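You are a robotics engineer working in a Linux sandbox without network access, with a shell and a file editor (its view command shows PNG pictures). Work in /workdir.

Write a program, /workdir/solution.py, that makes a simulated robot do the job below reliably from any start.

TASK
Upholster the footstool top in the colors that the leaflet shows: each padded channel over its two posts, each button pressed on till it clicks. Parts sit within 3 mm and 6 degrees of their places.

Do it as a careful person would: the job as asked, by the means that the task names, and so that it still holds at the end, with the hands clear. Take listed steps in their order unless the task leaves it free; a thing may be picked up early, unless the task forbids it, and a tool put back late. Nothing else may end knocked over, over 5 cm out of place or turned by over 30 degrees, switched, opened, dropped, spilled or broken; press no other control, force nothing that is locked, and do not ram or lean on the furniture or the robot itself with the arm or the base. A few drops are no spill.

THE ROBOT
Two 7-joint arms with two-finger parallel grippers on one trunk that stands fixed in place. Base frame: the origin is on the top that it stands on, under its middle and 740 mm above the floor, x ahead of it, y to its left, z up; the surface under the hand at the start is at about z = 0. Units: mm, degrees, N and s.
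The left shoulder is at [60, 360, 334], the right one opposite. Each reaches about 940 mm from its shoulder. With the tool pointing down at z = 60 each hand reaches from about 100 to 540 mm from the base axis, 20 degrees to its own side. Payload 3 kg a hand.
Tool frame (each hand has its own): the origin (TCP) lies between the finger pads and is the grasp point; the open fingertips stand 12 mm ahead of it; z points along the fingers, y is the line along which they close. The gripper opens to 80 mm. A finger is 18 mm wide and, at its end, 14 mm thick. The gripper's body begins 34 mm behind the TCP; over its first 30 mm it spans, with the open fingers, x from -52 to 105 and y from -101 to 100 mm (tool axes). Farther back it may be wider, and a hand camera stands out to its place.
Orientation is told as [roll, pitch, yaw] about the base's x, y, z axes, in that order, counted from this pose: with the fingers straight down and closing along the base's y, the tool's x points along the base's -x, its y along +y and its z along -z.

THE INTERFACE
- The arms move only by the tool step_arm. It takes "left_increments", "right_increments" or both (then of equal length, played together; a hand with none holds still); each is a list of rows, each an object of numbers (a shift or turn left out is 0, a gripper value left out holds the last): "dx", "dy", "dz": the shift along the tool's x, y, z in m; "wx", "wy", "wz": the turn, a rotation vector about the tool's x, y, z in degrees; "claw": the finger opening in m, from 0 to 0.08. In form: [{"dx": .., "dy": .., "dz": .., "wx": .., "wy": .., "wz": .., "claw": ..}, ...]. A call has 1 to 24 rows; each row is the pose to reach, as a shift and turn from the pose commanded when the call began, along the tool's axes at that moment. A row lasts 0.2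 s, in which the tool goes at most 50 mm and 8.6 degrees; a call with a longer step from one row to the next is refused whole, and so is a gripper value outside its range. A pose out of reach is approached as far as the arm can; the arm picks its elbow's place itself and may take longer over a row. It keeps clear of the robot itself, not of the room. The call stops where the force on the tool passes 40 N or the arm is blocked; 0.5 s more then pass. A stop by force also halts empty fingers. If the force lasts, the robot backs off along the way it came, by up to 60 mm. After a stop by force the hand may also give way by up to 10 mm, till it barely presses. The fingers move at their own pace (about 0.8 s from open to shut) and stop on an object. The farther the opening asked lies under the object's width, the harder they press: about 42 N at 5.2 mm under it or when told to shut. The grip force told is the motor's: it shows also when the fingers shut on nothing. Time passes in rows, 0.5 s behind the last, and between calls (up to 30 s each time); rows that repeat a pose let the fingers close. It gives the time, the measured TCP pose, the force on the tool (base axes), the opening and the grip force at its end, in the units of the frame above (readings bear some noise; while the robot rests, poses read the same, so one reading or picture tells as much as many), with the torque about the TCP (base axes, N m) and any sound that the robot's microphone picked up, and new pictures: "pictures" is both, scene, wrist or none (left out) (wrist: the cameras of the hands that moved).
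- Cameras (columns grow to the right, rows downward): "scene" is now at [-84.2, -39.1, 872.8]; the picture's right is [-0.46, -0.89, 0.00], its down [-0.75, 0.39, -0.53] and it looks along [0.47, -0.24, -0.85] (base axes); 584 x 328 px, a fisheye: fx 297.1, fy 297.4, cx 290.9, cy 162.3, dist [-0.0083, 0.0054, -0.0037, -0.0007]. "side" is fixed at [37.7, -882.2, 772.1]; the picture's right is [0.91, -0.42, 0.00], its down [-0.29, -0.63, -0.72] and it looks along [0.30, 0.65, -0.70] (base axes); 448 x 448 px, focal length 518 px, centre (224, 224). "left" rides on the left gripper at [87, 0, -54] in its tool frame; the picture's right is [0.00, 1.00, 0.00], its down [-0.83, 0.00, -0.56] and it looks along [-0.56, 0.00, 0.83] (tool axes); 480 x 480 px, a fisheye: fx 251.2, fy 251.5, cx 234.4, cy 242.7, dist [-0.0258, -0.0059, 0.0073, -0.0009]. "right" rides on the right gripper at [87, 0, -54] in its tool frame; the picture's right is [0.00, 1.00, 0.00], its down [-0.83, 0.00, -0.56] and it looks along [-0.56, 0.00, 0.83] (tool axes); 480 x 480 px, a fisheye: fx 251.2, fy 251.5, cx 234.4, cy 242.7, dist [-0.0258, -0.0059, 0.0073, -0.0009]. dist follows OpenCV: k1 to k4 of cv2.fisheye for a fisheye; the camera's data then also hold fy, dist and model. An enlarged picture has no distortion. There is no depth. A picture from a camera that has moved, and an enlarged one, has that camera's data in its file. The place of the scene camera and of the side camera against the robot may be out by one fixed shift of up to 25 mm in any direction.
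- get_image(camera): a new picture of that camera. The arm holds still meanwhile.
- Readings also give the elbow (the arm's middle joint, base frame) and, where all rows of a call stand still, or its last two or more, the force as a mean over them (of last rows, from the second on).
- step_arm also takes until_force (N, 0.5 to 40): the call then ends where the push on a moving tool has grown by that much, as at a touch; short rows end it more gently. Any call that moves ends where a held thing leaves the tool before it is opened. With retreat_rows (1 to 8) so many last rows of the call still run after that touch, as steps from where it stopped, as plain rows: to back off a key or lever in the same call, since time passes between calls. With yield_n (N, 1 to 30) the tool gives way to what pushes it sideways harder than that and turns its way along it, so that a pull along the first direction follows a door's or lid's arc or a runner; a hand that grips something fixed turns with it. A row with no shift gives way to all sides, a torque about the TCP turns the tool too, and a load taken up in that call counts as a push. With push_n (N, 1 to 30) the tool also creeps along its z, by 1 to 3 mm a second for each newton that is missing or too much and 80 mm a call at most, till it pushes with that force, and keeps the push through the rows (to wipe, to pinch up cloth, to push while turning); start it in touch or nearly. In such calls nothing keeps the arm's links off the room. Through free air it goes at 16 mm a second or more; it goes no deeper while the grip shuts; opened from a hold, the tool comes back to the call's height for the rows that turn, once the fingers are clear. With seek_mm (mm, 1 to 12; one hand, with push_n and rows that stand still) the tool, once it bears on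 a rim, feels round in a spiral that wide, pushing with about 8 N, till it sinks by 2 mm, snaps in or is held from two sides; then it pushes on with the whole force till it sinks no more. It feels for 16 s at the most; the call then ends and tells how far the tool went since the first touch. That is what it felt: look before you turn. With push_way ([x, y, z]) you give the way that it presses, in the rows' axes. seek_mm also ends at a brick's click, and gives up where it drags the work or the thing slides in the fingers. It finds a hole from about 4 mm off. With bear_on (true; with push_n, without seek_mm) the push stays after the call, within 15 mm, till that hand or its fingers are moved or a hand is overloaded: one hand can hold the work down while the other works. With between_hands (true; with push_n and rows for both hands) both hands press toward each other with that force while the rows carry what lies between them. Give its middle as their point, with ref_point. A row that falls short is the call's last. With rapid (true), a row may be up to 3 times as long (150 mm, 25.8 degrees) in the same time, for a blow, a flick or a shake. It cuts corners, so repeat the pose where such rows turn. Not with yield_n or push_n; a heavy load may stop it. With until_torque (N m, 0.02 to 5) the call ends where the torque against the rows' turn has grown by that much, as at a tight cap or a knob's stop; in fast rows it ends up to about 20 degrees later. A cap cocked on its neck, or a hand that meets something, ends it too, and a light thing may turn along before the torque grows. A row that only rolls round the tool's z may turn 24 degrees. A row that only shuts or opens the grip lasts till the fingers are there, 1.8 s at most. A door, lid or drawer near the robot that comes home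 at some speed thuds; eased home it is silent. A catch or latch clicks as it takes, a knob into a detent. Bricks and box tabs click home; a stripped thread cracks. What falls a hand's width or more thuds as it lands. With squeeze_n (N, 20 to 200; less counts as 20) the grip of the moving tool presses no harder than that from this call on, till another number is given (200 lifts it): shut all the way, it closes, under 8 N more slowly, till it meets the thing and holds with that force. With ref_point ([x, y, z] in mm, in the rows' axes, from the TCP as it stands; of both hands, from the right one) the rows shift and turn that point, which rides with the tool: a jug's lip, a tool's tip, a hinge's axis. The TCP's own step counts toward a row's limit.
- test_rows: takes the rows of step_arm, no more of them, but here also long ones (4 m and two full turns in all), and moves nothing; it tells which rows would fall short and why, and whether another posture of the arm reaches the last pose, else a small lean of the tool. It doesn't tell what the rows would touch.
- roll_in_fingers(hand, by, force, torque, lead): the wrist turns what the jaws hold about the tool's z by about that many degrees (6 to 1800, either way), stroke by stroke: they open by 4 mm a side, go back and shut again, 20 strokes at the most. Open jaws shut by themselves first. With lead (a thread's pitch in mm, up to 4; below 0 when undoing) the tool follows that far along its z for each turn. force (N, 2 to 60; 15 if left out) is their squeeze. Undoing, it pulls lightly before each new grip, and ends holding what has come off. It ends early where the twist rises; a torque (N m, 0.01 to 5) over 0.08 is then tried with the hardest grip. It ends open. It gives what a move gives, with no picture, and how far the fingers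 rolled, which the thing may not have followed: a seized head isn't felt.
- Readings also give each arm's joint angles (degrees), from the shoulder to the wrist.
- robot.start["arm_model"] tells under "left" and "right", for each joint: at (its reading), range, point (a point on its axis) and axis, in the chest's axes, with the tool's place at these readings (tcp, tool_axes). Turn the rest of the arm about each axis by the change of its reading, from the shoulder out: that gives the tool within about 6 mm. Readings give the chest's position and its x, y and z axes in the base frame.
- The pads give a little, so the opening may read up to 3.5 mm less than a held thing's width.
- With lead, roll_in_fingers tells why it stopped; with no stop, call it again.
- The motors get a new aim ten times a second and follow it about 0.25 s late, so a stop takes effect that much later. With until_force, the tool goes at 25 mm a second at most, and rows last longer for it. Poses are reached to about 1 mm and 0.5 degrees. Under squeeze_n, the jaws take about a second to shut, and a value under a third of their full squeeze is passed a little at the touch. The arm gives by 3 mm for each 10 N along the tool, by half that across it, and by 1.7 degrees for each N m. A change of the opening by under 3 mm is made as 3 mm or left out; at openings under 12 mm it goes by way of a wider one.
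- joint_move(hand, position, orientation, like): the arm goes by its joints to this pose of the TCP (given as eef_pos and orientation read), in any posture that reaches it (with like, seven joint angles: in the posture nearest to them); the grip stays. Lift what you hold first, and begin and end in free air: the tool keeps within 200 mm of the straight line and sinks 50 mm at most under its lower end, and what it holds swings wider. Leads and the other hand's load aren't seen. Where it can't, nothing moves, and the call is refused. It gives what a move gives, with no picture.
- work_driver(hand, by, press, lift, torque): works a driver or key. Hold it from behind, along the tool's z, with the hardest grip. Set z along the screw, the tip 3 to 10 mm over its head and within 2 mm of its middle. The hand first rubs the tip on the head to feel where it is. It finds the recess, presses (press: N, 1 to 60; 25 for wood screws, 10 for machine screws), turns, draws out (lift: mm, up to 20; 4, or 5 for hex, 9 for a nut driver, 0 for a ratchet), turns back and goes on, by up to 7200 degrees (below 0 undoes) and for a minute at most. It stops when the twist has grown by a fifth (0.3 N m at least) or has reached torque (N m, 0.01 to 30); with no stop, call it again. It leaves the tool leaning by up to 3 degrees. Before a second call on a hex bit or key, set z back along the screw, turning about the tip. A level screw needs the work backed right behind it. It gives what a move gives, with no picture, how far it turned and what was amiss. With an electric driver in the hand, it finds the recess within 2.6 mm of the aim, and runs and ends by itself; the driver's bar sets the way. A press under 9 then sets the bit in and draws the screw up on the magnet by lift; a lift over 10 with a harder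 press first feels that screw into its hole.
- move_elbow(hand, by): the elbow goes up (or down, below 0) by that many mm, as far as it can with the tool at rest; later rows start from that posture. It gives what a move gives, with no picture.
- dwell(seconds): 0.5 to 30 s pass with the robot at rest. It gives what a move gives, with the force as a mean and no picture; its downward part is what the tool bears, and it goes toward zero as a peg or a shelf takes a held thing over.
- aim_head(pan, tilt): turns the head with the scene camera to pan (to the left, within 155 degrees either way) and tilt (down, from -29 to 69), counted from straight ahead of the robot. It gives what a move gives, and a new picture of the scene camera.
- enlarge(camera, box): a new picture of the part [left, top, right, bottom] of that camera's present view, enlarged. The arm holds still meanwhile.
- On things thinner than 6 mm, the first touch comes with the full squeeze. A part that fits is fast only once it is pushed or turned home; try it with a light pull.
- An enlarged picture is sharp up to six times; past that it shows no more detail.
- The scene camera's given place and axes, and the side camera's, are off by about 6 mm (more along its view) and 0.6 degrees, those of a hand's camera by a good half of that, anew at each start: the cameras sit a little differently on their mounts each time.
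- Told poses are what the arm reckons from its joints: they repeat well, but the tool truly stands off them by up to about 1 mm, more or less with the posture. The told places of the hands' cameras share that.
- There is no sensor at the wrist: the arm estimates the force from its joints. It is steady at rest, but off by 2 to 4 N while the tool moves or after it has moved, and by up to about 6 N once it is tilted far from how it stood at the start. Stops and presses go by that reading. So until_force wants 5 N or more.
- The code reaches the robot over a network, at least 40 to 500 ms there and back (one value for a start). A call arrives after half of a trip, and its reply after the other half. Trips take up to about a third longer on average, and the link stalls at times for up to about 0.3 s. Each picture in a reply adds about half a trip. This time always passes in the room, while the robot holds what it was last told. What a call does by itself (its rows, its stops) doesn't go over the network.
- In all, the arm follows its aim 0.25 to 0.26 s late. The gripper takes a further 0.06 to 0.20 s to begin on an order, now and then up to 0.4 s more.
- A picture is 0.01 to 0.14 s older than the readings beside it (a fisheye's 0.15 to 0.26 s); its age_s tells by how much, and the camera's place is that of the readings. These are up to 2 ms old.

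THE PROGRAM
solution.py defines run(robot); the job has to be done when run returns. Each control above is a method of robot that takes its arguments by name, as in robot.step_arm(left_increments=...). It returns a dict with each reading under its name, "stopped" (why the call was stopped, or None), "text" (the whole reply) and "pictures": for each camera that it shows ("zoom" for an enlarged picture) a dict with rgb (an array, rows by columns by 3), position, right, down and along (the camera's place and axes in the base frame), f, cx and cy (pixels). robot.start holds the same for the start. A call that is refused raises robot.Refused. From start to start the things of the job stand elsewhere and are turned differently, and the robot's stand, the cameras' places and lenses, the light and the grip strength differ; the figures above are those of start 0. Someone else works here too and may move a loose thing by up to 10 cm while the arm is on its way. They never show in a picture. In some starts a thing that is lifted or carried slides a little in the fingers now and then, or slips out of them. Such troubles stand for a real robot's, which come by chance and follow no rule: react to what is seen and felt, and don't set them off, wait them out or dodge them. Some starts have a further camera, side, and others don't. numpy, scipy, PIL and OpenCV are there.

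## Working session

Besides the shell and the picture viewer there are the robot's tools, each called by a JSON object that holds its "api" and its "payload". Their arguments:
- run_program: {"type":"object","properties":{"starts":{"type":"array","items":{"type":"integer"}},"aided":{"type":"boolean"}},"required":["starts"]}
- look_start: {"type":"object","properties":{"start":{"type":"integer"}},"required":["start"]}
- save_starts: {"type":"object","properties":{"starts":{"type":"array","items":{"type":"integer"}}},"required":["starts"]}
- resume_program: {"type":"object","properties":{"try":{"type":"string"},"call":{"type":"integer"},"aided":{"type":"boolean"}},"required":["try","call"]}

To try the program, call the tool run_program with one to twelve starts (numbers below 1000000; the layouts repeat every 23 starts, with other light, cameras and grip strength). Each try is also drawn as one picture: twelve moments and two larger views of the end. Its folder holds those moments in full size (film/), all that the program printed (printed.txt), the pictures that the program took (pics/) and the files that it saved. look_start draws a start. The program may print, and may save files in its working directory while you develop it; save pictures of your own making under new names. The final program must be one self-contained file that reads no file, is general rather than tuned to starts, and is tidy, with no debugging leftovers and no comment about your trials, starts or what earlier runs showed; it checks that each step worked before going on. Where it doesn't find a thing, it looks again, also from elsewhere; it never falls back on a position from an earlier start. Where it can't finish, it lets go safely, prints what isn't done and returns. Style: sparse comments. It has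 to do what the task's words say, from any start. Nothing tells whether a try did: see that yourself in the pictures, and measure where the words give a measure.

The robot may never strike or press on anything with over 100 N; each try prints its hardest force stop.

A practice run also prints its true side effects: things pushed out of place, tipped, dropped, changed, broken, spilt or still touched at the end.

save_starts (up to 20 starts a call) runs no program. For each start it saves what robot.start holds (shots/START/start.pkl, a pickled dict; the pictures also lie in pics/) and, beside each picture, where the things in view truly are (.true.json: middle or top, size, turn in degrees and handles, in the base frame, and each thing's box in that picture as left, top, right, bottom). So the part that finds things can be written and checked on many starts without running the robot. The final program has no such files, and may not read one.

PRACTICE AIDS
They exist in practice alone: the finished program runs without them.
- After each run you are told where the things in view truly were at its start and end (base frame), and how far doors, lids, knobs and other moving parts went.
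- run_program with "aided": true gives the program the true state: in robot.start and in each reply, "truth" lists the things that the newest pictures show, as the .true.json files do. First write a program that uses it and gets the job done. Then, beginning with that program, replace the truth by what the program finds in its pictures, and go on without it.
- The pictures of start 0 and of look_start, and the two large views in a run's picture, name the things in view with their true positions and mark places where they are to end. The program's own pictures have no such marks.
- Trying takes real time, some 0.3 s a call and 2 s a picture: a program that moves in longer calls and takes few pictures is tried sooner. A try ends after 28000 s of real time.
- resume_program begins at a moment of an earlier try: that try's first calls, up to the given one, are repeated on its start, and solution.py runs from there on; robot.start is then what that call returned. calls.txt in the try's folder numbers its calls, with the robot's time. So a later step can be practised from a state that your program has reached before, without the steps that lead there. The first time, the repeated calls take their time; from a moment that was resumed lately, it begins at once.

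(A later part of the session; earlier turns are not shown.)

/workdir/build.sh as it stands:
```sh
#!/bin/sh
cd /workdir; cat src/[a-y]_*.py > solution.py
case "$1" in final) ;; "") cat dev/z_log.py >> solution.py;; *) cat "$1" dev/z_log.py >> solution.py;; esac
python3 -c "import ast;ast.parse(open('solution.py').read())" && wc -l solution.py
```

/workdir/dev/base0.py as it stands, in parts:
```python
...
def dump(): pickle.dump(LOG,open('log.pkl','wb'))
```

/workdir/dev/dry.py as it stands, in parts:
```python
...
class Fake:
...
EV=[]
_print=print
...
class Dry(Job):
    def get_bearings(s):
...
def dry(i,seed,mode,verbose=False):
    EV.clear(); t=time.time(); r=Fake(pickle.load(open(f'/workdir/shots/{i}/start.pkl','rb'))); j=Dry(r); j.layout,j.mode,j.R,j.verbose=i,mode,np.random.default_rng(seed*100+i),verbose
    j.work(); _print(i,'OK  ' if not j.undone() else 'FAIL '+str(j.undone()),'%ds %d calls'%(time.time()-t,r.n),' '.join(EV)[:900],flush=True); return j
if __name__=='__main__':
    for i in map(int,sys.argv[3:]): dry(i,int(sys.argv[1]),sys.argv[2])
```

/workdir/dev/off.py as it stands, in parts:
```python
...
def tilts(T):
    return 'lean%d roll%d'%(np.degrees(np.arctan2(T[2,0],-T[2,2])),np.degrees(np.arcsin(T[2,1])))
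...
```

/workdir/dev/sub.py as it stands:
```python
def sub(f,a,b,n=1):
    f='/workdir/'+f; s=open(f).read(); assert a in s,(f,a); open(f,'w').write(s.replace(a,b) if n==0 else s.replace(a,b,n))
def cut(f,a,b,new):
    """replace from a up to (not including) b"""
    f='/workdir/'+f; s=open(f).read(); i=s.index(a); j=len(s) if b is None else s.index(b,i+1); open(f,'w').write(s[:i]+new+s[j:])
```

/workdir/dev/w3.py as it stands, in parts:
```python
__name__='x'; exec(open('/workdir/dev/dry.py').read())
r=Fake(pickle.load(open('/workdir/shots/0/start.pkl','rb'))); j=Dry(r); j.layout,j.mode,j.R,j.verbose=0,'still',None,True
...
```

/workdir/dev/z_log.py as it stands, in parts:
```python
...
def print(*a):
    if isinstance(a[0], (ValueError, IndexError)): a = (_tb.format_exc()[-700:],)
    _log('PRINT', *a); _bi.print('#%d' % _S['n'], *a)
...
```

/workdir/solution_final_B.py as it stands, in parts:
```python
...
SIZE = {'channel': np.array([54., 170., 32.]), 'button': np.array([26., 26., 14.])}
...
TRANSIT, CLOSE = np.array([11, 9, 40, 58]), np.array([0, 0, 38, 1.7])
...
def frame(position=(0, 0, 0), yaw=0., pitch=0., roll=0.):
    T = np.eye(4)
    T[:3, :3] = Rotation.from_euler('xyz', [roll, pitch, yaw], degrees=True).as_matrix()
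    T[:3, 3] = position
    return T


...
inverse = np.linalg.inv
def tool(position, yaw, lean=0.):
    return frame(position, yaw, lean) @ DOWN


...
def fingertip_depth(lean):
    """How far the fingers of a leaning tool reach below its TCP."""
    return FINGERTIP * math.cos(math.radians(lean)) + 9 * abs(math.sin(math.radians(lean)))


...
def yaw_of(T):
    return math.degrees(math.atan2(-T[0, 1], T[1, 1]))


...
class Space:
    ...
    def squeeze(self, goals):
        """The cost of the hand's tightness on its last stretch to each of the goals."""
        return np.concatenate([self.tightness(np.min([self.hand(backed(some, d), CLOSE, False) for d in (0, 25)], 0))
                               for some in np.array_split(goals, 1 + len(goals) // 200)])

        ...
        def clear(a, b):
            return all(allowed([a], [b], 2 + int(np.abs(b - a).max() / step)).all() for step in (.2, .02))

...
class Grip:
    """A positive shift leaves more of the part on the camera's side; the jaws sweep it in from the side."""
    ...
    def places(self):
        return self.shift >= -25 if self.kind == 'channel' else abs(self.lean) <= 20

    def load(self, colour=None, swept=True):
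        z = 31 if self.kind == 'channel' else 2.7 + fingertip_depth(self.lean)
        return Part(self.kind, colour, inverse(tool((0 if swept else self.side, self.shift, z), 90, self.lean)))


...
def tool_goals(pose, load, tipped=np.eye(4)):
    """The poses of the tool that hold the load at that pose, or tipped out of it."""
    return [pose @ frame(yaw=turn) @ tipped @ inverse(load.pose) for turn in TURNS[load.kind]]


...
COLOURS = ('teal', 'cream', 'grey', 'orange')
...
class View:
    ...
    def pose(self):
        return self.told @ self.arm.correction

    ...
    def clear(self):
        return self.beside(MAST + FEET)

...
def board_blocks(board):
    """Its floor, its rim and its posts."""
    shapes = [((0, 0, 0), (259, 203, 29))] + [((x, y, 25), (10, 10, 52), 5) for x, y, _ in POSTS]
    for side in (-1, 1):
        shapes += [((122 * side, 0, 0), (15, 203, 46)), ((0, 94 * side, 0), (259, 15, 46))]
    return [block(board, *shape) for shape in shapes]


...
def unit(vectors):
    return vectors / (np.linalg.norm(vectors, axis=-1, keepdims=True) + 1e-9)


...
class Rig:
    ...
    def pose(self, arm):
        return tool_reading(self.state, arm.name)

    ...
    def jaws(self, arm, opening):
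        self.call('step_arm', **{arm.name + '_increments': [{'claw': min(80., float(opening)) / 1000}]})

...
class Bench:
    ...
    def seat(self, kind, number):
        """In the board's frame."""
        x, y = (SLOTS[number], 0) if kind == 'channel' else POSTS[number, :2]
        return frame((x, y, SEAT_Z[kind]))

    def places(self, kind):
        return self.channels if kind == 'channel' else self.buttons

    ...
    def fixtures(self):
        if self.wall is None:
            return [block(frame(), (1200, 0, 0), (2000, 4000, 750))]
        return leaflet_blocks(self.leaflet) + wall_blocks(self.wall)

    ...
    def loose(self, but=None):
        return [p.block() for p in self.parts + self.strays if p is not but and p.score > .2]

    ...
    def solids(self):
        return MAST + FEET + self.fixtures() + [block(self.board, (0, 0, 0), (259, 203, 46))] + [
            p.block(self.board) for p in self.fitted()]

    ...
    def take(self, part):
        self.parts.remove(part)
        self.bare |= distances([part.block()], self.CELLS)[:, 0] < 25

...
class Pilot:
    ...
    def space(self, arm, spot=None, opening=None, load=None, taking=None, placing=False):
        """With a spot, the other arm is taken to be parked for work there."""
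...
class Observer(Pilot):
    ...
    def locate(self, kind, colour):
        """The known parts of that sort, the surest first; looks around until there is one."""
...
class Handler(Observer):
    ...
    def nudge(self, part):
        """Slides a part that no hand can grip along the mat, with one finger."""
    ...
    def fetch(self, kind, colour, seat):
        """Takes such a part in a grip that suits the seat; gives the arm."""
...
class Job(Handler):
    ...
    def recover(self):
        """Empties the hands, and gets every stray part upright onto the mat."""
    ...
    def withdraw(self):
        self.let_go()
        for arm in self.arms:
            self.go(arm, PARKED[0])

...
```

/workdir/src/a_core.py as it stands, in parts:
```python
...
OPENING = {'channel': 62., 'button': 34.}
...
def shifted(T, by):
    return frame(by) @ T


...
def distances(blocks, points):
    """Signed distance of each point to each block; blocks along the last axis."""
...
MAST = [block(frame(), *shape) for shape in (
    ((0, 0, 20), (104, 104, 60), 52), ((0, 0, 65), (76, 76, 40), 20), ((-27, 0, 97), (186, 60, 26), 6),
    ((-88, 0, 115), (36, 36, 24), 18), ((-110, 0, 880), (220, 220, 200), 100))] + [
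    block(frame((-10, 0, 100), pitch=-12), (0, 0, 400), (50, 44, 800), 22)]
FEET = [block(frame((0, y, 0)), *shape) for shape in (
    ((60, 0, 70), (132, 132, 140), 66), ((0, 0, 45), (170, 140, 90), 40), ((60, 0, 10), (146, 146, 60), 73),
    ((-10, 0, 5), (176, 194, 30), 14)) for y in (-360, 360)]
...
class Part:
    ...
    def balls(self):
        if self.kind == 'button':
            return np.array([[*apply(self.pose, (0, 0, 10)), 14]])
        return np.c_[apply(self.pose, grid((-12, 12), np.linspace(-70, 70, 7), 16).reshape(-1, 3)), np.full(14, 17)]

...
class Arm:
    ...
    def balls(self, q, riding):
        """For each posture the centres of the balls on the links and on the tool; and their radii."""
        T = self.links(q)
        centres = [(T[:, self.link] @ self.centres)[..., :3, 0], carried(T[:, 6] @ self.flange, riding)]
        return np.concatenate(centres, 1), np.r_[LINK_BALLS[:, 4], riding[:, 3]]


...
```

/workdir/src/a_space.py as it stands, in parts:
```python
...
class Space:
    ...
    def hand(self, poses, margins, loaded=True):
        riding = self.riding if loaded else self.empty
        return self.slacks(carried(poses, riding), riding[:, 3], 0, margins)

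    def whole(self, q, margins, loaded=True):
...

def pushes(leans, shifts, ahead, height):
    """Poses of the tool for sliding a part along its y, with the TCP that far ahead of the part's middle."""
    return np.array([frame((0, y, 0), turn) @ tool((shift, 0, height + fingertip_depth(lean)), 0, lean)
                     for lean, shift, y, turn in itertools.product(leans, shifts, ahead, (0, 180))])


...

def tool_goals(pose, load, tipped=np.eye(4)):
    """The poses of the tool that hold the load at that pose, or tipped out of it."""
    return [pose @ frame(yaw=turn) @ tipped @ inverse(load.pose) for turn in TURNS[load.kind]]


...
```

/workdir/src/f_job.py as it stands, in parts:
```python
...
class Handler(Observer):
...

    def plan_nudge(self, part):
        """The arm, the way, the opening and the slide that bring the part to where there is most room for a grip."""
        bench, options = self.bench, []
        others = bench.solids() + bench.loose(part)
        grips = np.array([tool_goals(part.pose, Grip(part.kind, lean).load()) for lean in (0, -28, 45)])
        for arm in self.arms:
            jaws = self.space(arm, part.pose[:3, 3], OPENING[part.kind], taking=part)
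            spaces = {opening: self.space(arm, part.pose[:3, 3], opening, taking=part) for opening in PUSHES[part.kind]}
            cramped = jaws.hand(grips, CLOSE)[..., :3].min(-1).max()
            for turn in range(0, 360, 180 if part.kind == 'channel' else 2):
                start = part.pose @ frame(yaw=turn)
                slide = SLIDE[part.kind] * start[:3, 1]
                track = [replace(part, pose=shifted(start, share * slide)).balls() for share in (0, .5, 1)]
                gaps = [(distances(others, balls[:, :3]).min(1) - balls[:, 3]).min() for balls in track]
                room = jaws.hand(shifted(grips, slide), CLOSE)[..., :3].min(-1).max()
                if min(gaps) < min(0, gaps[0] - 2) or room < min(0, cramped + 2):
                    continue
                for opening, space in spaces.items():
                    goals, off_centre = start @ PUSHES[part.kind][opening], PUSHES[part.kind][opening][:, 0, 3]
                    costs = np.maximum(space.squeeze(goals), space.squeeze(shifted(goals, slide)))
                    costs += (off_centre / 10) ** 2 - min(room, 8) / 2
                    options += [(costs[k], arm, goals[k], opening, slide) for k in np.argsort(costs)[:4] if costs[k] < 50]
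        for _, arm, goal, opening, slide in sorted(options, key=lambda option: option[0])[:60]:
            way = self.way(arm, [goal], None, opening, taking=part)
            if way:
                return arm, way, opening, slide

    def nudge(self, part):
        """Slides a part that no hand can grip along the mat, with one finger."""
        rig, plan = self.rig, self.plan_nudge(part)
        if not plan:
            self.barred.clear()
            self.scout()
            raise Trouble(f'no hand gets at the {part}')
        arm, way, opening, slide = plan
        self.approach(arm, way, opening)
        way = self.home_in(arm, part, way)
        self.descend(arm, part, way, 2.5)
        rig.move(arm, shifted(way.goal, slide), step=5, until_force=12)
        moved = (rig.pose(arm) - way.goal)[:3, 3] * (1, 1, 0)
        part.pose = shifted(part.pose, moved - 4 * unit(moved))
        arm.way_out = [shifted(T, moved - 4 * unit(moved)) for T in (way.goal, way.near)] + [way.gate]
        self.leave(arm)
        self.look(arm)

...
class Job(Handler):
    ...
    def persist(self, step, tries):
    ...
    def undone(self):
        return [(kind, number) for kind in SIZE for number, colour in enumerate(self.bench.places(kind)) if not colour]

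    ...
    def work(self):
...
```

```bash
cd /workdir && export OMP_NUM_THREADS=1 OPENBLAS_NUM_THREADS=1 && cat > dev/mc.py <<'E'
# one part moved: python3 dev/mc.py SEED SECONDS [kind]
src=open('/workdir/dev/dry.py').read().split("if __name__")[0]; exec(src)
def setup_case(i,k):
    r=Fake(ST[i]); j=Dry(r); j.layout,j.mode,j.R,j.verbose=i,'still',None,False; j.get_bearings(); return j
ST={i:pickle.load(open(f'/workdir/shots/{i}/start.pkl','rb')) for i in range(23)}
def prepare(j,k):
    b=j.bench; P=list(b.parts)
    for n in range(k):
        b.places(P[n].kind)[n if n<4 else n-4]=P[n].colour; b.take(P[n])
    b.parts=[p for p in b.parts if p is P[k] or (p.kind,p.colour)!=(P[k].kind,P[k].colour)]
    return P[k]
def gap(b,p,q):
    B=q.balls(); return (distances(b.solids()+b.loose(p),B[:,:3]).min(1)-B[:,3]).min()
def trial(i,k,pose):
    j=setup_case(i,k); p=prepare(j,k); p.pose=pose; EV.clear(); t=time.time()
    ok=False
    for _ in range(2):
        try: j.recover(); ok=bool(j.fetch(p.kind,p.colour,j.bench.seat(p.kind,k if k<4 else k-4))); break
        except Trouble as e: EV.append('!'+str(e))
    return ok,'%.0fs '%(time.time()-t)+' '.join(EV)[:200]
def where(b,p):
    B=p.balls(); g=lambda bl:int((distances(bl,B[:,:3]).min(1)-B[:,3]).min()) if bl else 999
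    return 'board%d leaf%d feet%d mast%d parts%d'%(g(board_blocks(b.board)),g(b.fixtures()),g(FEET),g(MAST),g(b.loose(p)))
if __name__=='__main__':
    R=np.random.default_rng(int(sys.argv[1])); T=time.time()+int(sys.argv[2]); n={'channel':[0,0,0],'button':[0,0,0]}; bad=[]
    while time.time()<T:
        i,k=R.integers(23),R.integers(*{'channel':(0,4),'button':(4,12)}.get(sys.argv[-1],(0,12)))
        j=setup_case(i,k); b=j.bench; p=b.parts[k]
        for _ in range(60):
            a=R.uniform(0,math.tau); q=replace(p,pose=shifted(p.pose,R.uniform(30,100)*np.array([math.cos(a),math.sin(a),0])))
            if gap(b,p,q)>8: break
        else: continue
        p=prepare(j,k); p.pose=q.pose; n[p.kind][0]+=1
        G=np.array(tool_goals(p.pose,Grip(p.kind).load()))
        if min(j.space(a,p.pose[:3,3],OPENING[p.kind],taking=p).squeeze(G).min() for a in j.arms)<2: continue
        n[p.kind][1]+=1; ok,s=trial(i,k,q.pose)
        if not ok: n[p.kind][2]+=1; bad.append((i,k,q.pose))
        if not ok or 'nudge' in s: _print('ok  ' if ok else 'FAIL',i,k,p.kind,F(q.pose),where(b,p),s,flush=True)
    _print(n); pickle.dump(bad,open(f'/workdir/v/bad{sys.argv[1]}.pkl','wb'))
E
(timeout 330 python3 dev/mc.py 1 200 channel > /tmp/m1.txt 2>&1 & timeout 330 python3 dev/mc.py 2 200 button > /tmp/m2.txt 2>&1; wait); cut -c1-230 /tmp/m1.txt; cut -c1-230 /tmp/m2.txt; grep -n "^def holds" -A28 src/c_stray.py; grep -n "^class Part" -A40 src/a_core.py; grep -n "^def tool\b\|^def tool(" -A6 src/a_core.py;  grep -n "^def fingertip_depth" -A4 src/*.py
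```

```text
FAIL 13 0 channel (242.8 73.1 0.0 y-46.0 t0.0) board8 leaf11 feet228 mast118 parts32 0s nudge(242,73) scout !no hand gets at the teal channel nudge(242,73) scout !no hand gets at the teal channel
ok   13 0 channel (180.9 21.9 0.0 y-46.0 t0.0) board13 leaf87 feet221 mast54 parts24 1s nudge(180,21)
FAIL 6 0 channel (138.5 81.4 0.0 y-43.0 t0.0) board8 leaf76 feet146 mast21 parts53 1s nudge(138,81) scout !no hand gets at the teal channel nudge(138,81) scout !no hand gets at the teal channel
FAIL 6 1 channel (107.8 242.6 0.0 y-56.0 t0.0) board130 leaf44 feet10 mast132 parts51 1s nudge(107,242) scout !no hand gets at the cream channel nudge(107,242) scout !no hand gets at the cream channel
ok   9 3 channel (300.5 -320.3 0.0 y-95.0 t0.0) board10 leaf83 feet83 mast311 parts89 1s nudge(300,-320)
FAIL 13 0 channel (169.1 8.0 0.0 y-46.0 t0.0) board11 leaf105 feet205 mast45 parts25 0s nudge(169,7) scout !no hand gets at the teal channel nudge(169,7) scout !no hand gets at the teal channel
FAIL 6 1 channel (139.4 252.1 0.0 y-56.0 t0.0) board119 leaf27 feet19 mast152 parts21 1s nudge(139,252) scout !no hand gets at the cream channel nudge(139,252) scout !no hand gets at the cream channel
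ok   18 1 channel (34.0 202.2 0.0 y108.0 t0.0) board230 leaf183 feet19 mast102 parts74 7s nudge(33,202) rc(-47,175)0/45/0:3.4
FAIL 14 0 channel (138.1 -12.4 0.0 y-45.0 t0.0) board24 leaf96 feet178 mast27 parts10 0s nudge(138,-12) scout !no hand gets at the teal channel nudge(138,-12) scout !no hand gets at the teal channel
FAIL 9 3 channel (364.9 -326.7 0.0 y-95.0 t0.0) board12 leaf22 feet145 mast353 parts86 1s nudge(364,-326) scout !no hand gets at the orange channel nudge(364,-326) scout !no hand gets at the orange channel
ok   4 3 channel (178.8 -332.6 0.0 y20.0 t0.0) board135 leaf381 feet19 mast237 parts78 1s nudge(178,-332) rc(149,-251)0/60/0:2.5
ok   4 3 channel (191.5 -293.8 0.0 y20.0 t0.0) board99 leaf344 feet44 mast210 parts53 1s nudge(191,-293)
ok   14 0 channel (137.6 -34.7 0.0 y-45.0 t0.0) board10 leaf112 feet156 mast40 parts25 5s nudge(137,-34) lc(76,-95)15/45/0:2.6
FAIL 4 3 channel (167.0 -319.9 0.0 y20.0 t0.0) board135 leaf380 feet12 mast220 parts85 1s nudge(166,-319) scout !no hand gets at the orange channel nudge(166,-319) scout !no hand gets at the orange channel
FAIL 14 0 channel (139.3 -12.8 0.0 y-45.0 t0.0) board23 leaf96 feet178 mast28 parts11 1s nudge(139,-12) scout !no hand gets at the teal channel nudge(139,-12) scout !no hand gets at the teal channel
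FAIL 6 1 channel (105.1 226.4 0.0 y-56.0 t0.0) board120 leaf38 feet22 mast116 parts63 1s nudge(105,226) scout !no hand gets at the cream channel nudge(105,226) scout !no hand gets at the cream channel
ok   14 0 channel (120.0 -30.8 0.0 y-45.0 t0.0) board25 leaf122 feet157 mast25 parts10 2s nudge(120,-30) lc(59,-91)-10/60/0:3.0
FAIL 4 3 channel (164.0 -301.4 0.0 y20.0 t0.0) board124 leaf369 feet15 mast203 parts82 1s nudge(164,-301) scout !no hand gets at the orange channel nudge(164,-301) scout !no hand gets at the orange channel
ok   18 1 channel (-33.9 82.5 0.0 y108.0 t0.0) board193 leaf240 feet130 mast8 parts58 2s nudge(-33,82) lc(-115,55)15/60/0:1.1
{'channel': [725, 113, 11], 'button': [0, 0, 0]}
FAIL 13 4 button (327.4 382.1 0.0 y-8.0 t0.0) board284 leaf20 feet181 mast433 parts292 72s rb(327,382)50/0/22:4.5 !the right arm finds no clear route rb(327,382)50/0/12:5.7 !the right arm finds no clear route
ok   10 4 button (146.6 299.1 0.0 y91.0 t0.0) board294 leaf180 feet18 mast267 parts122 19s nudge(146,299) rb(183,316)-20/-4/-12:1.3
{'channel': [0, 0, 0], 'button': [126, 25, 1]}
165:def holds(part):
166-    """Poses of the tool for taking a part that lies anyhow; their drawbacks, and the part's width between the jaws."""
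167-    poses, drawbacks, depth = hold_choices(part.kind)
168-    middle, hull = centred(part.kind, part.pose), HULL[part.kind] @ part.pose[:3, :3].T
169-    slope = math.degrees(math.asin(np.clip(middle[2, 1], -1, 1))) * (part.kind == 'channel')
170-    goals = frame(middle[:3, 3], yaw_of(middle), 0, slope) @ poses
171-    across = np.abs(goals[:, :3, 1] @ middle[:3, :3])
172-    askew = np.degrees(np.arcsin(np.minimum(1, across[:, 2] if part.kind == 'button' else across[:, ::2].min(1))))
173-    deepest = middle[2, 3] - part.pose[2, 3] - hull[:, 2].min() - 2.3
174-    fair = (askew < (28 if part.kind == 'button' else 46)) & (depth < deepest)
175-    widths = np.ptp(goals[:, :3, 1] @ hull.T, axis=1)
176-    return goals[fair], (drawbacks + askew / (8 if part.kind == 'button' else 14))[fair], widths[fair]
177-
178-
179-TILTS = [(lean, roll) for lean in range(-100, 101, 5) for roll in (0, -20, 20, -40, 40) if abs(lean) <= 30 or not roll]
180-TILTED = np.array([frame(pitch=lean, roll=roll) @ DOWN for lean, roll in TILTS])
181-
182-
183-def uprighting(held, riding):
184-    """For each of the tool's tilts, the cost of letting the part go on the mat like that; and how far it would drop."""
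185-    up = TILTED[:, 2, :3]
186-    balls = np.r_[riding, [(0, 0, -200, 62)]]
187-    spare = np.where(balls[:, 2] > -35, 2.5, 5)
188-    lowest = (up @ apply(held.pose, HULL[held.kind]).T).min(1)
189-    drop = np.maximum(0, lowest - (up @ balls[:, :3].T - balls[:, 3] - spare).min(1))
190-    left = np.degrees(np.arccos((up @ held.pose[:3, 2]).clip(-1, 1)))
191-    left = np.minimum(left, 130)
192-    return left / 30 + (left / 40) ** 2 + 5 * ramp(left, 85, 97) + drop / 3 + np.abs(TILTS) @ (1 / 50, 1 / 20), drop
193-
166:class Part:
167-    kind: str
168-    colour: str
169-    pose: np.ndarray  # the middle of its underside; in the tool frame while it is held
170-    score: float = 1.
171-    rescues: int = 0
172-
173-    def block(self, base=np.eye(4)):
174-        size = SIZE[self.kind]
175-        return block(base @ self.pose, (0, 0, size[2] / 2), size + 2, 13 if self.kind == 'button' else 8)
176-
177-    def balls(self):
178-        if self.kind == 'button':
179-            return np.array([[*apply(self.pose, (0, 0, 10)), 14]])
180-        return np.c_[apply(self.pose, grid((-12, 12), np.linspace(-70, 70, 7), 16).reshape(-1, 3)), np.full(14, 17)]
181-
182-    def covers(self, other):
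183-        return distances([self.block()], other.balls()[:, :3]).min() < 0
184-
185-    def distance(self, place):
186-        """How far its corners are from where they would be at that place."""
187-        corners = np.array(list(itertools.product((-.5, .5), (-.5, .5), (0, 1)))) * SIZE[self.kind]
188-        return min(np.linalg.norm(apply(self.pose, corners) - apply(place @ frame(yaw=turn), corners), axis=1).max()
189-                   for turn in TURNS[self.kind])
190-
191-    def __str__(self):
192-        return f'{self.colour} {self.kind}'
193-
194-
195-class Arm:
196-    def __init__(self, name, start):
197-        model, chest = start['arm_model'][name], np.array(start['chest position'])
198-        self.name, self.side = name, 1 if name == 'right' else -1
199-        self.at = np.radians(model['at'])
200-        self.low, self.high = np.radians(model['range']).T + np.radians([[4], [-4]])
201-        self.points = np.array(model['point']) + chest
202-        self.axes = np.array(model['axis']) / np.linalg.norm(model['axis'], axis=1)[:, None]
203-        self.cross = np.array([np.cross(np.eye(3), a) for a in self.axes])
204-        self.flange = frame(np.array(model['tcp']) + chest)
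205-        self.flange[:3, :3] = Rotation.from_matrix(np.array(model['tool_axes']).T).as_matrix()
206-        self.link = LINK_BALLS[:, 0].astype(int)
94:def tool(position, yaw, lean=0.):
95-    return frame(position, yaw, lean) @ DOWN
96-
97-
98-def shifted(T, by):
99-    return frame(by) @ T
100-
src/a_core.py:106:def fingertip_depth(lean):
src/a_core.py-107-    """How far the fingers of a leaning tool reach below its TCP."""
src/a_core.py-108-    return FINGERTIP * math.cos(math.radians(lean)) + 9 * abs(math.sin(math.radians(lean)))
src/a_core.py-109-
src/a_core.py-110-
```

```bash
cd /workdir && export OMP_NUM_THREADS=1 OPENBLAS_NUM_THREADS=1 && python3 - <<'E'
exec(open('dev/sub.py').read())
cut('src/a_space.py','def pushes(','def tool_goals(','''def pushes(leans, shifts, ahead, height, turn=0):
    """Poses of the tool for sliding a part along y, with the TCP that far ahead of the part's middle."""
    return np.array([frame((shift, y, height + fingertip_depth(lean)), turn + flip) @ tool((0, 0, 0), 0, lean)
                     for lean, shift, y, flip in itertools.product(leans, shifts, ahead, (0, 180))])


# Directions from the part's y, length of the slide, opening, poses. Open fingers push with the back or the pad of one
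# of them, shut ones with their back or their edge. A channel is pushed sideways above the height of the board's rim.
PUSHES = {'channel': [((0, 180), length, *how) for length in (90, 45) for how in (
              (1, pushes((0, -20, 30), [0], [-105], 12)), (80, pushes((0, -20, 30), [0], [-145], 12)),
              (1, pushes((0, -15, -28, 15, 30), [0], [-101], 17, 90)))] + [
              ((90, 270), length, *how) for length in (40, 20) for how in (
                  (80, pushes((0, -20, 20, 40), (0, -25, 25, -50, 50), (9, -87), 25)),
                  (1, pushes((0, -15, -28, 15, 30), (0, -25, 25, -50, 50), [-42], 25, 90)))],
          'button': [(range(0, 360, 2), 45, 80,
                      pushes((0, -15, -28, -31, 25, 45), (0, -5, 5, -9, 9, -11.5, 11.5), (24.5, -71), 2.5))]}


''')
cut('src/f_job.py','''            jaws = self.space(arm, part.pose[:3, 3], OPENING[part.kind], taking=part)''','''        for _, arm, goal, opening, slide in sorted''','''            jaws = self.space(arm, part.pose[:3, 3], OPENING[part.kind], taking=part)
            cramped = jaws.hand(grips, CLOSE)[..., :3].min(-1).max()
            for turns, length, opening, poses in PUSHES[part.kind]:
                space = self.space(arm, part.pose[:3, 3], opening, taking=part)
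                for start in (part.pose @ frame(yaw=turn) for turn in turns):
                    slide, goals = length * start[:3, 1], start @ poses
                    track = [replace(part, pose=shifted(part.pose, share * slide)).balls() for share in (0, .5, 1)]
                    gaps = [(distances(others, balls[:, :3]).min(1) - balls[:, 3]).min() for balls in track]
                    room = jaws.hand(shifted(grips, slide), CLOSE)[..., :3].min(-1).max()
                    if min(gaps) < min(0, gaps[0] - 2) or room < min(0, cramped + 2):
                        continue
                    costs = np.maximum(space.squeeze(goals), space.squeeze(shifted(goals, slide)))
                    costs += (2.6 * poses[:, 0, 3] / SIZE[part.kind][1]) ** 2 * (1 + 3 * (part.kind == 'channel')) - min(room, 8) / 2
                    options += [(costs[k], arm, goals[k], opening, slide) for k in np.argsort(costs)[:4] if costs[k] < 50]
''')
E
cat > dev/mc2.py <<'E'
exec(open('/workdir/dev/mc.py').read().split("if __name__=='__main__':\n    R=")[0])
_pn=Job.plan_nudge
def pn(s,p):
    r=_pn(s,p)
    if r: L=inverse(p.pose)@r[1].goal; EV.append('[%s o%d slide%s at%s %s c%.1f]'%(r[0].name[0],r[2],(r[3]@p.pose[:3,:3])[:2].round().tolist(),L[:3,3].round().tolist(),tilts(r[1].goal),r[1].cost))
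    return r
Job.plan_nudge=pn
cases=[(13,0,frame((227,57,0),-45))]+sum([pickle.load(open(f'/workdir/v/bad{n}.pkl','rb')) for n in sys.argv[1:]],[])
for i,k,P in cases:
    j=setup_case(i,k); p=prepare(j,k); p.pose=P; _print(i,k,F(P),where(j.bench,p),*trial(i,k,P),flush=True)
E
python3 dev/mc2.py 1 | cut -c1-300
```

```text
13 0 (227.0 57.0 0.0 y-45.0 t0.0) board6 leaf31 feet227 mast100 parts32 True 1s nudge(227,57) [l o1 slide[-20.0, 0.0] at[42.0, 0.0, 40.0] lean29 roll0 c1.5]
13 0 (242.8 73.1 0.0 y-46.0 t0.0) board8 leaf11 feet228 mast118 parts32 True 1s nudge(242,73) [l o1 slide[-20.0, 0.0] at[42.0, 0.0, 40.0] lean29 roll0 c1.7]
6 0 (138.5 81.4 0.0 y-43.0 t0.0) board8 leaf76 feet146 mast21 parts53 True 1s nudge(138,81) [r o80 slide[-20.0, 0.0] at[-9.0, 0.0, 39.0] lean-19 roll0 c0.5]
6 1 (107.8 242.6 0.0 y-56.0 t0.0) board130 leaf44 feet10 mast132 parts51 False 1s nudge(107,242) [r o1 slide[-0.0, 45.0] at[0.0, -105.0, 26.0] lean-19 roll0 c1.2] nudge(141,265) scout !no hand gets at the cream channel nudge(141,265) scout !no hand gets at the cream channel
13 0 (169.1 8.0 0.0 y-46.0 t0.0) board11 leaf105 feet205 mast45 parts25 False 1s nudge(169,7) scout !no hand gets at the teal channel nudge(169,7) scout !no hand gets at the teal channel
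6 1 (139.4 252.1 0.0 y-56.0 t0.0) board119 leaf27 feet19 mast152 parts21 False 1s nudge(139,252) scout !no hand gets at the cream channel nudge(139,252) scout !no hand gets at the cream channel
14 0 (138.1 -12.4 0.0 y-45.0 t0.0) board24 leaf96 feet178 mast27 parts10 False 1s nudge(138,-12) scout !no hand gets at the teal channel nudge(138,-12) scout !no hand gets at the teal channel
9 3 (364.9 -326.7 0.0 y-95.0 t0.0) board12 leaf22 feet145 mast353 parts86 True 1s nudge(364,-326) [l o80 slide[40.0, -0.0] at[9.0, 0.0, 39.0] lean19 roll0 c0.4]
4 3 (167.0 -319.9 0.0 y20.0 t0.0) board135 leaf380 feet12 mast220 parts85 True 2s nudge(166,-319) [l o80 slide[-0.0, -45.0] at[0.0, 145.0, 26.0] lean-19 roll0 c0.5] rc(181,-358)40/60/0:2.1
14 0 (139.3 -12.8 0.0 y-45.0 t0.0) board23 leaf96 feet178 mast28 parts11 False 1s nudge(139,-12) scout !no hand gets at the teal channel nudge(139,-12) scout !no hand gets at the teal channel
6 1 (105.1 226.4 0.0 y-56.0 t0.0) board120 leaf38 feet22 mast116 parts63 False 1s nudge(105,226) scout !no hand gets at the cream channel nudge(105,226) scout !no hand gets at the cream channel
4 3 (164.0 -301.4 0.0 y20.0 t0.0) board124 leaf369 feet15 mast203 parts82 True 1s nudge(164,-301) [r o80 slide[-0.0, 45.0] at[-0.0, -145.0, 26.0] lean-19 roll0 c2.4] lc(149,-262)15/60/0:0.9
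```

```bash
cd /workdir && export OMP_NUM_THREADS=1 OPENBLAS_NUM_THREADS=1 && python3 - <<'E'
exec(open('dev/sub.py').read())
cut('src/a_space.py','def pushes(','def tool_goals(','''def pushes(leans, shifts, ahead, height, turn=0):
    """Poses of the tool for sliding a part along y, with the TCP that far ahead of the part's middle."""
    return np.array([frame((0, y, 0), flip) @ tool((shift, 0, height + fingertip_depth(lean)), turn, lean)
                     for lean, shift, y, flip in itertools.product(leans, shifts, ahead, (0, 180))])


# By opening: open fingers push with the back or the pad of one of them, shut ones with their back or their edge.
LENGTHWISE = {80: pushes((0, -20, 30), [0], [-145], 12),
              1: np.r_[pushes((0, -20, 30), [0], [-105], 12), pushes((0, -15, -28, 15, 30), [0], [-101], 17, 90)]}
OVER_THE_RIM = {80: pushes((0, -20, 20, 40), (0, -25, 25, -50, 50), (9, -87), 25),
                1: pushes((0, -15, -28, 15, 30), (0, -25, 25, -50, 50), [-42], 25, 90)}
ANY_WAY = {80: pushes((0, -15, -28, -31, 25, 45), (0, -5, 5, -9, 9, -11.5), (24.5, -71), 2.5)}
# Direction from the part's y, length, pushes.
SLIDES = {'channel': [(turn, length, LENGTHWISE) for turn in (0, 180) for length in (90, 45)]
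          + [(turn, length, OVER_THE_RIM) for turn in (90, 270) for length in (60, 30, 18)],
          'button': [(turn, 45, ANY_WAY) for turn in range(0, 360, 2)]}


''')
cut('src/f_job.py','''    def plan_nudge(self, part):''','''        for _, arm, goal, opening, slide in sorted''','''    def plan_nudge(self, part):
        """The arm, the way, the opening and the slide that bring the part to where there is most room for a grip."""
        def runs_into(blocks, slide):
            track = [replace(part, pose=shifted(part.pose, share * slide)).balls() for share in (0, .5, 1)]
            gaps = [(distances(blocks, balls[:, :3]).min(1) - balls[:, 3]).min() for balls in track]
            return min(gaps) < min(0, gaps[0] - 2)

        solids, loose, options = self.bench.solids(), self.bench.loose(part), []
        grips = np.array([tool_goals(part.pose, Grip(part.kind, lean).load()) for lean in (0, -28, 45)])
        for arm in self.arms:
            spaces = {opening: self.space(arm, part.pose[:3, 3], opening, taking=part) for opening in (1, 80)}
            jaws = self.space(arm, part.pose[:3, 3], OPENING[part.kind], taking=part)
            cramped = jaws.hand(grips, CLOSE)[..., :3].min(-1).max()
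            for turn, length, ways in SLIDES[part.kind]:
                start = part.pose @ frame(yaw=turn)
                slide = length * start[:3, 1]
                room = jaws.hand(shifted(grips, slide), CLOSE)[..., :3].min(-1).max()
                if room < min(0, cramped + 2) or runs_into(solids, slide):
                    continue
                drawback = 20 * runs_into(solids + loose, slide) - min(room, 8) / 2
                for opening, poses in ways.items():
                    goals, off_centre = start @ poses, poses[:, 0, 3] / (10 if part.kind == 'button' else 20)
                    costs = np.maximum(spaces[opening].squeeze(goals), spaces[opening].squeeze(shifted(goals, slide)))
                    costs += drawback + off_centre ** 2
                    options += [(costs[k], arm, goals[k], opening, slide) for k in np.argsort(costs)[:4] if costs[k] < 50]
''')
sub('src/f_job.py',"""        part.pose = shifted(part.pose, moved - 4 * unit(moved))
""","""        part.pose, part.score = shifted(part.pose, moved - 4 * unit(moved)), .5
""")
E
cat >> dev/mc2.py <<'E'
E
python3 - <<'E'
s=open('/workdir/dev/mc2.py').read()
s=s.replace("cases=[(13","""def whole(i,k,P):
    EV.clear(); t=time.time(); j=setup_case(i,k); j.bench.parts[k].pose=P; j.get_bearings=lambda: None
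    j.persist=lambda step,tries: Job.persist(j,step,min(tries,3)) if time.time()-t<60 else None
    lim=4 if k<4 else 12; u=j.undone; j.undone=lambda: [x for x in u() if x[0]=='channel' or k>=4]
    j.work(); return 'WHOLE-OK' if not j.undone() else 'WHOLE-FAIL','%.0fs '%(time.time()-t)+' '.join(e for e in EV if e[:2] not in('sc','!n'))[:260]
cases=[(13""").replace("*trial(i,k,P),flush=True)","*(r:=trial(i,k,P)),flush=True)\n    if not r[0]: _print('     ',*whole(i,k,P),flush=True)")
open('/workdir/dev/mc2.py','w').write(s)
E
python3 dev/mc2.py 1 | cut -c1-300
```

```text
13 0 (227.0 57.0 0.0 y-45.0 t0.0) board6 leaf31 feet227 mast100 parts32 True 1s nudge(227,57) [l o1 slide[-18.0, 0.0] at[42.0, 0.0, 40.0] lean29 roll0 c1.5]
13 0 (242.8 73.1 0.0 y-46.0 t0.0) board8 leaf11 feet228 mast118 parts32 True 1s nudge(242,73) [l o1 slide[-18.0, 0.0] at[42.0, 0.0, 40.0] lean29 roll0 c1.7]
6 0 (138.5 81.4 0.0 y-43.0 t0.0) board8 leaf76 feet146 mast21 parts53 True 1s nudge(138,81) [r o80 slide[-30.0, 0.0] at[-9.0, 0.0, 39.0] lean-19 roll0 c0.5]
6 1 (107.8 242.6 0.0 y-56.0 t0.0) board130 leaf44 feet10 mast132 parts51 False 3s nudge(107,242) [l o1 slide[-0.0, 45.0] at[0.0, -105.0, 26.0] lean-19 roll0 c2.6] nudge(141,265) [l o80 slide[-0.0, 45.0] at[-0.0, -145.0, 26.0] lean-19 roll0 c1.6] nudge(175,288) scout !no hand gets a
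      WHOLE-FAIL 8s nudge(107,242) [l o1 slide[-0.0, 45.0] at[0.0, -105.0, 26.0] lean-19 roll0 c2.5] nudge(141,265) [l o80 slide[-0.0, 45.0] at[0.0, -145.0, 26.0] lean-19 roll0 c1.6] nudge(175,288) nudge(175,288) nudge(175,288) nudge(175,288) nudge(175,288) nudge(175,288) nudge(1
13 0 (169.1 8.0 0.0 y-46.0 t0.0) board11 leaf105 feet205 mast45 parts25 False 1s nudge(169,7) scout !no hand gets at the teal channel nudge(169,7) scout !no hand gets at the teal channel
      WHOLE-OK 5s nudge(169,7) nudge(169,7) nudge(169,7) nudge(169,7) [l o1 slide[-18.0, 0.0] at[42.0, 0.0, 39.0] lean-15 roll0 c0.6]
6 1 (139.4 252.1 0.0 y-56.0 t0.0) board119 leaf27 feet19 mast152 parts21 False 3s nudge(139,252) [l o80 slide[-0.0, 90.0] at[0.0, -145.0, 26.0] lean-19 roll0 c2.9] nudge(210,300) [l o80 slide[-18.0, 0.0] at[87.0, -25.0, 39.0] lean-19 roll0 c2.4] nudge(202,311) scout !no hand gets a
      WHOLE-FAIL 6s nudge(139,252) [r o80 slide[-0.0, 90.0] at[0.0, -145.0, 26.0] lean-19 roll0 c1.2] nudge(210,300) [l o80 slide[-18.0, 0.0] at[87.0, -25.0, 39.0] lean-19 roll0 c1.7] nudge(202,311) nudge(202,311) nudge(202,311) nudge(202,311) nudge(202,311) nudge(202,311) nudge(
14 0 (138.1 -12.4 0.0 y-45.0 t0.0) board24 leaf96 feet178 mast27 parts10 True 2s nudge(138,-12) [l o80 slide[18.0, -0.0] at[9.0, -25.0, 40.0] lean40 roll0 c3.8] rc(147,-22)30/-25/0:4.7
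9 3 (364.9 -326.7 0.0 y-95.0 t0.0) board12 leaf22 feet145 mast353 parts86 True 1s nudge(364,-326) [l o80 slide[60.0, -0.0] at[9.0, 0.0, 39.0] lean19 roll0 c0.4]
4 3 (167.0 -319.9 0.0 y20.0 t0.0) board135 leaf380 feet12 mast220 parts85 True 2s nudge(166,-319) [l o80 slide[-0.0, -45.0] at[0.0, 145.0, 26.0] lean-19 roll0 c0.5] rc(181,-358)40/60/0:2.2
14 0 (139.3 -12.8 0.0 y-45.0 t0.0) board23 leaf96 feet178 mast28 parts11 False 1s nudge(139,-12) scout !no hand gets at the teal channel nudge(139,-12) scout !no hand gets at the teal channel
      WHOLE-OK 4s nudge(139,-12) nudge(139,-12) nudge(139,-12)
6 1 (105.1 226.4 0.0 y-56.0 t0.0) board120 leaf38 feet22 mast116 parts63 False 3s nudge(105,226) [r o1 slide[-0.0, 90.0] at[0.0, -105.0, 26.0] lean-19 roll0 c1.2] nudge(176,274) [r o80 slide[-0.0, 45.0] at[0.0, -145.0, 26.0] lean-19 roll0 c0.7] nudge(210,297) [l o80 slide[-18.0, 0.
      WHOLE-FAIL 8s nudge(105,226) [l o1 slide[-0.0, 90.0] at[0.0, -105.0, 26.0] lean-19 roll0 c3.1] nudge(176,274) [l o80 slide[-0.0, 45.0] at[-0.0, -145.0, 26.0] lean-19 roll0 c2.3] nudge(210,297) [l o80 slide[-18.0, 0.0] at[87.0, -25.0, 39.0] lean-19 roll0 c2.8] nudge(202,309)
4 3 (164.0 -301.4 0.0 y20.0 t0.0) board124 leaf369 feet15 mast203 parts82 True 1s nudge(164,-301) [r o80 slide[-0.0, 45.0] at[-0.0, -145.0, 26.0] lean-19 roll0 c2.5] lc(149,-262)15/60/0:0.9
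```

```bash
cd /workdir && cat > dev/p_nudge.py <<'E'

_VAR = [(90, 30, {80: pushes([0], [0], [9], 25)}), (270, 30, {80: pushes([20], [25], [9], 25)}),
        (90, 30, {80: pushes([-20], [0], [-87], 25)}), (270, 18, {1: pushes([30], [0], [-42], 25, 90)}),
        (90, 30, {1: pushes([-28], [0], [-42], 25, 90)}), (270, 30, {1: pushes([0], [50], [-42], 25, 90)}),
        (0, 45, {1: pushes([30], [0], [-101], 17, 90)}), (180, 45, {1: pushes([-28], [0], [-101], 17, 90)}),
        (90, 60, {80: pushes([40], [0], [9], 25)}), (270, 30, {80: pushes([40], [-50], [9], 25)})]
def _true(j, p):
    ts = [t for t in j.rig.state.get('truth') or [] if 'channel' in t['name']]
    t = min(ts, key=lambda t: np.linalg.norm(t['centre'][:2] - p.pose[:2, 3]))
    return frame([*t['centre'][:2], 0], t['yaw']), t['tilt']
def _work(self):
    self.get_bearings()
    for n, (turn, length, ways) in enumerate(_VAR):
        SLIDES['channel'] = [(turn, length, ways), (turn + 180, length, ways)]
        for c in np.roll(COLOURS, -n):
            p = self.locate('channel', c)[0]
            if self.plan_nudge(p):
                before = p.pose.copy()
                try:
                    self.nudge(p)
                    T, tilt = _true(self, p)
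                    print('variant', n, c, 'moved', np.round((inverse(before) @ T)[:2, 3]), 'turned', round((yaw_of(T) - yaw_of(before) + 90) % 180 - 90), 'tilt', tilt, 'known err', np.round((p.pose - T)[:2, 3]), round((yaw_of(T) - yaw_of(p.pose) + 90) % 180 - 90))
                except Trouble as e: print('variant', n, c, e)
                break
        else: print('variant', n, 'no plan')
    self.withdraw()
_w0 = Job.work
Job.work = lambda s: (_w0 if abs(s.rig.state['left_eef_pos'][0] - _X519) < .3 else _work)(s)
E
python3 - <<'E'
import re
s=open('/workdir/runs/042_start519/pics/000_left.json').read(); print(s[:120])
E
python3 - <<'E'
import json
p=json.load(open('/workdir/runs/042_start519/pics/000_left.json'))['position']
s=open('/workdir/dev/p_nudge.py').read().replace("abs(s.rig.state['left_eef_pos'][0] - _X519) < .3","np.abs(np.array(s.arms[0].picture['position']) - %r).max() < .3"%p)
open('/workdir/dev/p_nudge.py','w').write(s)
E
./build.sh dev/p_nudge.py
```

```text
{"position": [422.9, -79.1, 320.5], "right": [-0.0004, 1.0, 0.002], "down": [0.8269, -0.0008, 0.5624], "along": [0.5624,
2474 solution.py
```

{"api": "run_program", "payload": {"starts": [519,515,511], "aided": true}}

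```text
start 519: the program ran to its end; ended at 782 s after 448 calls; force stops 1, the hardest at 40 N; side effects: none; picture: runs/043_start519/film.png
truly, at the start (base frame, mm): footstool board middle [325.0, -80.0, 25.0], turned -47.0 degrees; padded channel middle [198.0, 47.0, 16.0], turned -46.0 degrees; padded channel middle [151.0, 111.0, 16.0], turned -43.0 degrees; padded channel middle [481.0, -359.0, 16.0], turned -33.0 degrees; padded channel middle [455.0, -219.0, 16.0], turned -49.0 degrees; covered button middle [314.0, 336.0, 7.0], turned -8.0 degrees; covered button middle [39.0, 133.0, 7.0], turned -114.0 degrees; covered button middle [62.0, 202.0, 7.0], turned -69.0 degrees; covered button middle [134.0, -211.0, 7.0], turned -167.0 degrees; covered button middle [600.0, -372.0, 7.0], turned 175.0 degrees; covered button middle [621.0, -76.0, 7.0], turned -144.0 degrees; covered button middle [585.0, -193.0, 7.0], turned -93.0 degrees; covered button middle [235.0, -248.0, 7.0], turned -51.0 degrees; leaflet middle [458.0, 119.0, 133.0], turned -50.0 degrees; wiring chart middle [680.0, 256.0, 195.0], turned 135.0 degrees
truly, at the end (base frame, mm): footstool board middle [325.0, -80.0, 25.0], turned -47.0 degrees; padded channel middle [266.0, -17.0, 30.0], turned -47.0 degrees; padded channel middle [305.0, -59.0, 30.0], turned -46.0 degrees; padded channel middle [343.0, -100.0, 30.0], turned -46.0 degrees; padded channel middle [383.0, -140.0, 30.0], turned -47.0 degrees; covered button middle [297.0, 11.0, 50.0], turned -17.0 degrees; covered button middle [236.0, -47.0, 50.0], turned 150.0 degrees; covered button middle [275.0, -88.0, 50.0], turned 35.0 degrees; covered button middle [336.0, -30.0, 50.0], turned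 -138.0 degrees; covered button middle [313.0, -129.0, 50.0], turned -167.0 degrees; covered button middle [374.0, -71.0, 50.0], turned -122.0 degrees; covered button middle [413.0, -112.0, 50.0], turned -100.0 degrees; covered button middle [352.0, -170.0, 50.0], turned -37.0 degrees
#195 the hand does not get down to the cream button
#204 the hand does not get down to the cream button
#361 the right arm was stopped: stopped (right hand): the force on the tool passed its limit at 40 N (the readings are from after the stop); the commanded pose is now the measured one
#447 The footstool top is upholstered.
views 91 cpu 104 MB 352

start 515: the program ran to its end; ended at 279 s after 170 calls; force stops 0; side effects: none; picture: runs/043_start515/film.png
truly, at the start (base frame, mm): footstool board middle [345.0, -153.0, 25.0], turned -94.0 degrees; padded channel middle [306.0, 61.0, 16.0], turned -81.0 degrees; padded channel middle [530.0, 156.0, 16.0], turned -85.0 degrees; padded channel middle [258.0, -454.0, 16.0], turned -110.0 degrees; padded channel middle [339.0, -344.0, 16.0], turned -95.0 degrees; covered button middle [185.0, 187.0, 7.0], turned 34.0 degrees; covered button middle [392.0, 147.0, 7.0], turned -135.0 degrees; covered button middle [402.0, 243.0, 7.0], turned 52.0 degrees; covered button middle [120.0, -113.0, 7.0], turned 141.0 degrees; covered button middle [606.0, -433.0, 7.0], turned 93.0 degrees; covered button middle [366.0, -601.0, 7.0], turned -38.0 degrees; covered button middle [389.0, -458.0, 7.0], turned -107.0 degrees; covered button middle [542.0, -499.0, 7.0], turned -121.0 degrees; leaflet middle [571.0, -164.0, 133.0], turned -90.0 degrees; wiring chart middle [811.0, -150.0, 195.0], turned 90.0 degrees
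truly, at the end (base frame, mm): footstool board middle [345.0, -153.0, 25.0], turned -94.0 degrees; padded channel middle [303.0, 82.0, 16.0], turned -81.0 degrees; padded channel middle [542.0, 245.0, 16.0], turned -90.0 degrees; padded channel middle [238.0, -435.0, 16.0], turned -111.0 degrees; padded channel middle [339.0, -346.0, 16.0], turned -95.0 degrees; covered button middle [185.0, 187.0, 7.0], turned 34.0 degrees; covered button middle [392.0, 147.0, 7.0], turned -135.0 degrees; covered button middle [402.0, 243.0, 7.0], turned 52.0 degrees; covered button middle [120.0, -113.0, 7.0], turned 141.0 degrees; covered button middle [606.0, -433.0, 7.0], turned 93.0 degrees; covered button middle [366.0, -601.0, 7.0], turned -38.0 degrees; covered button middle [389.0, -458.0, 7.0], turned -107.0 degrees; covered button middle [542.0, -499.0, 7.0], turned -121.0 degrees
#66 variant 0 teal moved [21. -2.] turned 0 tilt 0 known err [-0.  0.] 0
#77 variant 1 cream moved [16. -3.] turned -8 tilt 0 known err [-1.  1.] 0
#90 variant 2 grey moved [10. -1.] turned 0 tilt 0 known err [-2.  0.] 1
#102 variant 3 orange moved [-1.  0.] turned 0 tilt 0 known err [ -2. -13.] 0
#112 variant 4 teal the teal channel is not where it was
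#123 variant 5 cream moved [10. -2.] turned -6 tilt 0 known err [1. 0.] 0
#136 variant 6 grey moved [ 0. 24.] turned 0 tilt 0 known err [0. 1.] 0
#142 variant 7 teal the teal channel is not where it was
#157 variant 8 cream moved [50. -1.] turned -2 tilt 0 known err [-1.  0.] 0
#167 variant 9 cream moved [10.  2.] turned 10 tilt 0 known err [ 3. -1.] -1
#170 Not done: channel 1, channel 2, channel 3, channel 4, button 1, button 2, button 3, button 4, button 5, button 6, button 7, button 8
views 44 cpu 48 MB 318

start 511: the program ran to its end; ended at 304 s after 182 calls; force stops 0; side effects: none; picture: runs/043_start511/film.png
truly, at the start (base frame, mm): footstool board middle [336.0, -151.0, 25.0], turned -90.0 degrees; padded channel middle [520.0, 241.0, 16.0], turned 153.0 degrees; padded channel middle [265.0, 66.0, 16.0], turned -117.0 degrees; padded channel middle [281.0, -551.0, 16.0], turned -117.0 degrees; padded channel middle [358.0, -338.0, 16.0], turned -83.0 degrees; covered button middle [357.0, 186.0, 7.0], turned -146.0 degrees; covered button middle [416.0, 268.0, 7.0], turned -63.0 degrees; covered button middle [135.0, 263.0, 7.0], turned 32.0 degrees; covered button middle [181.0, -163.0, 7.0], turned 17.0 degrees; covered button middle [567.0, -474.0, 7.0], turned 88.0 degrees; covered button middle [478.0, -437.0, 7.0], turned -31.0 degrees; covered button middle [275.0, -416.0, 7.0], turned 10.0 degrees; covered button middle [44.0, -239.0, 7.0], turned 91.0 degrees; leaflet middle [576.0, -136.0, 133.0], turned -90.0 degrees; wiring chart middle [811.0, -150.0, 195.0], turned 90.0 degrees
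truly, at the end (base frame, mm): footstool board middle [336.0, -151.0, 25.0], turned -90.0 degrees; padded channel middle [505.0, 248.0, 16.0], turned 151.0 degrees; padded channel middle [275.0, 104.0, 16.0], turned -109.0 degrees; padded channel middle [247.0, -540.0, 16.0], turned -117.0 degrees; padded channel middle [359.0, -340.0, 16.0], turned -83.0 degrees; covered button middle [357.0, 186.0, 7.0], turned -146.0 degrees; covered button middle [453.0, 236.0, 7.0], turned -64.0 degrees; covered button middle [135.0, 263.0, 7.0], turned 32.0 degrees; covered button middle [181.0, -163.0, 7.0], turned 17.0 degrees; covered button middle [567.0, -474.0, 7.0], turned 88.0 degrees; covered button middle [478.0, -437.0, 7.0], turned -31.0 degrees; covered button middle [275.0, -416.0, 7.0], turned 10.0 degrees; covered button middle [44.0, -239.0, 7.0], turned 91.0 degrees
#65 variant 0 teal moved [-22.   3.] turned -1 tilt 0 known err [-1.  0.] 0
#75 variant 1 cream moved [16.  1.] turned 8 tilt 0 known err [1. 0.] -1
#87 variant 2 grey moved [-5.  1.] turned -1 tilt 0 known err [-0. -0.] 0
#99 variant 3 orange moved [-1.  1.] turned 0 tilt 0 known err [ 1. -1.] 0
#114 variant 4 teal moved [-16.  -0.] turned 0 tilt 0 known err [-2.  1.] -1
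#128 variant 5 cream moved [11.  3.] turned 8 tilt 0 known err [0. 1.] 0
#140 variant 6 grey moved [ 0. 36.] turned 0 tilt 0 known err [ 1. -1.] 0
#151 variant 7 cream the cream channel is not where it was
#167 variant 8 teal moved [49.  0.] turned -1 tilt 0 known err [0. 0.] -1
#180 variant 9 cream moved [10. -1.] turned -10 tilt 0 known err [-5.  1.] 0
#182 Not done: channel 1, channel 2, channel 3, channel 4, button 1, button 2, button 3, button 4, button 5, button 6, button 7, button 8
views 46 cpu 50 MB 315
```

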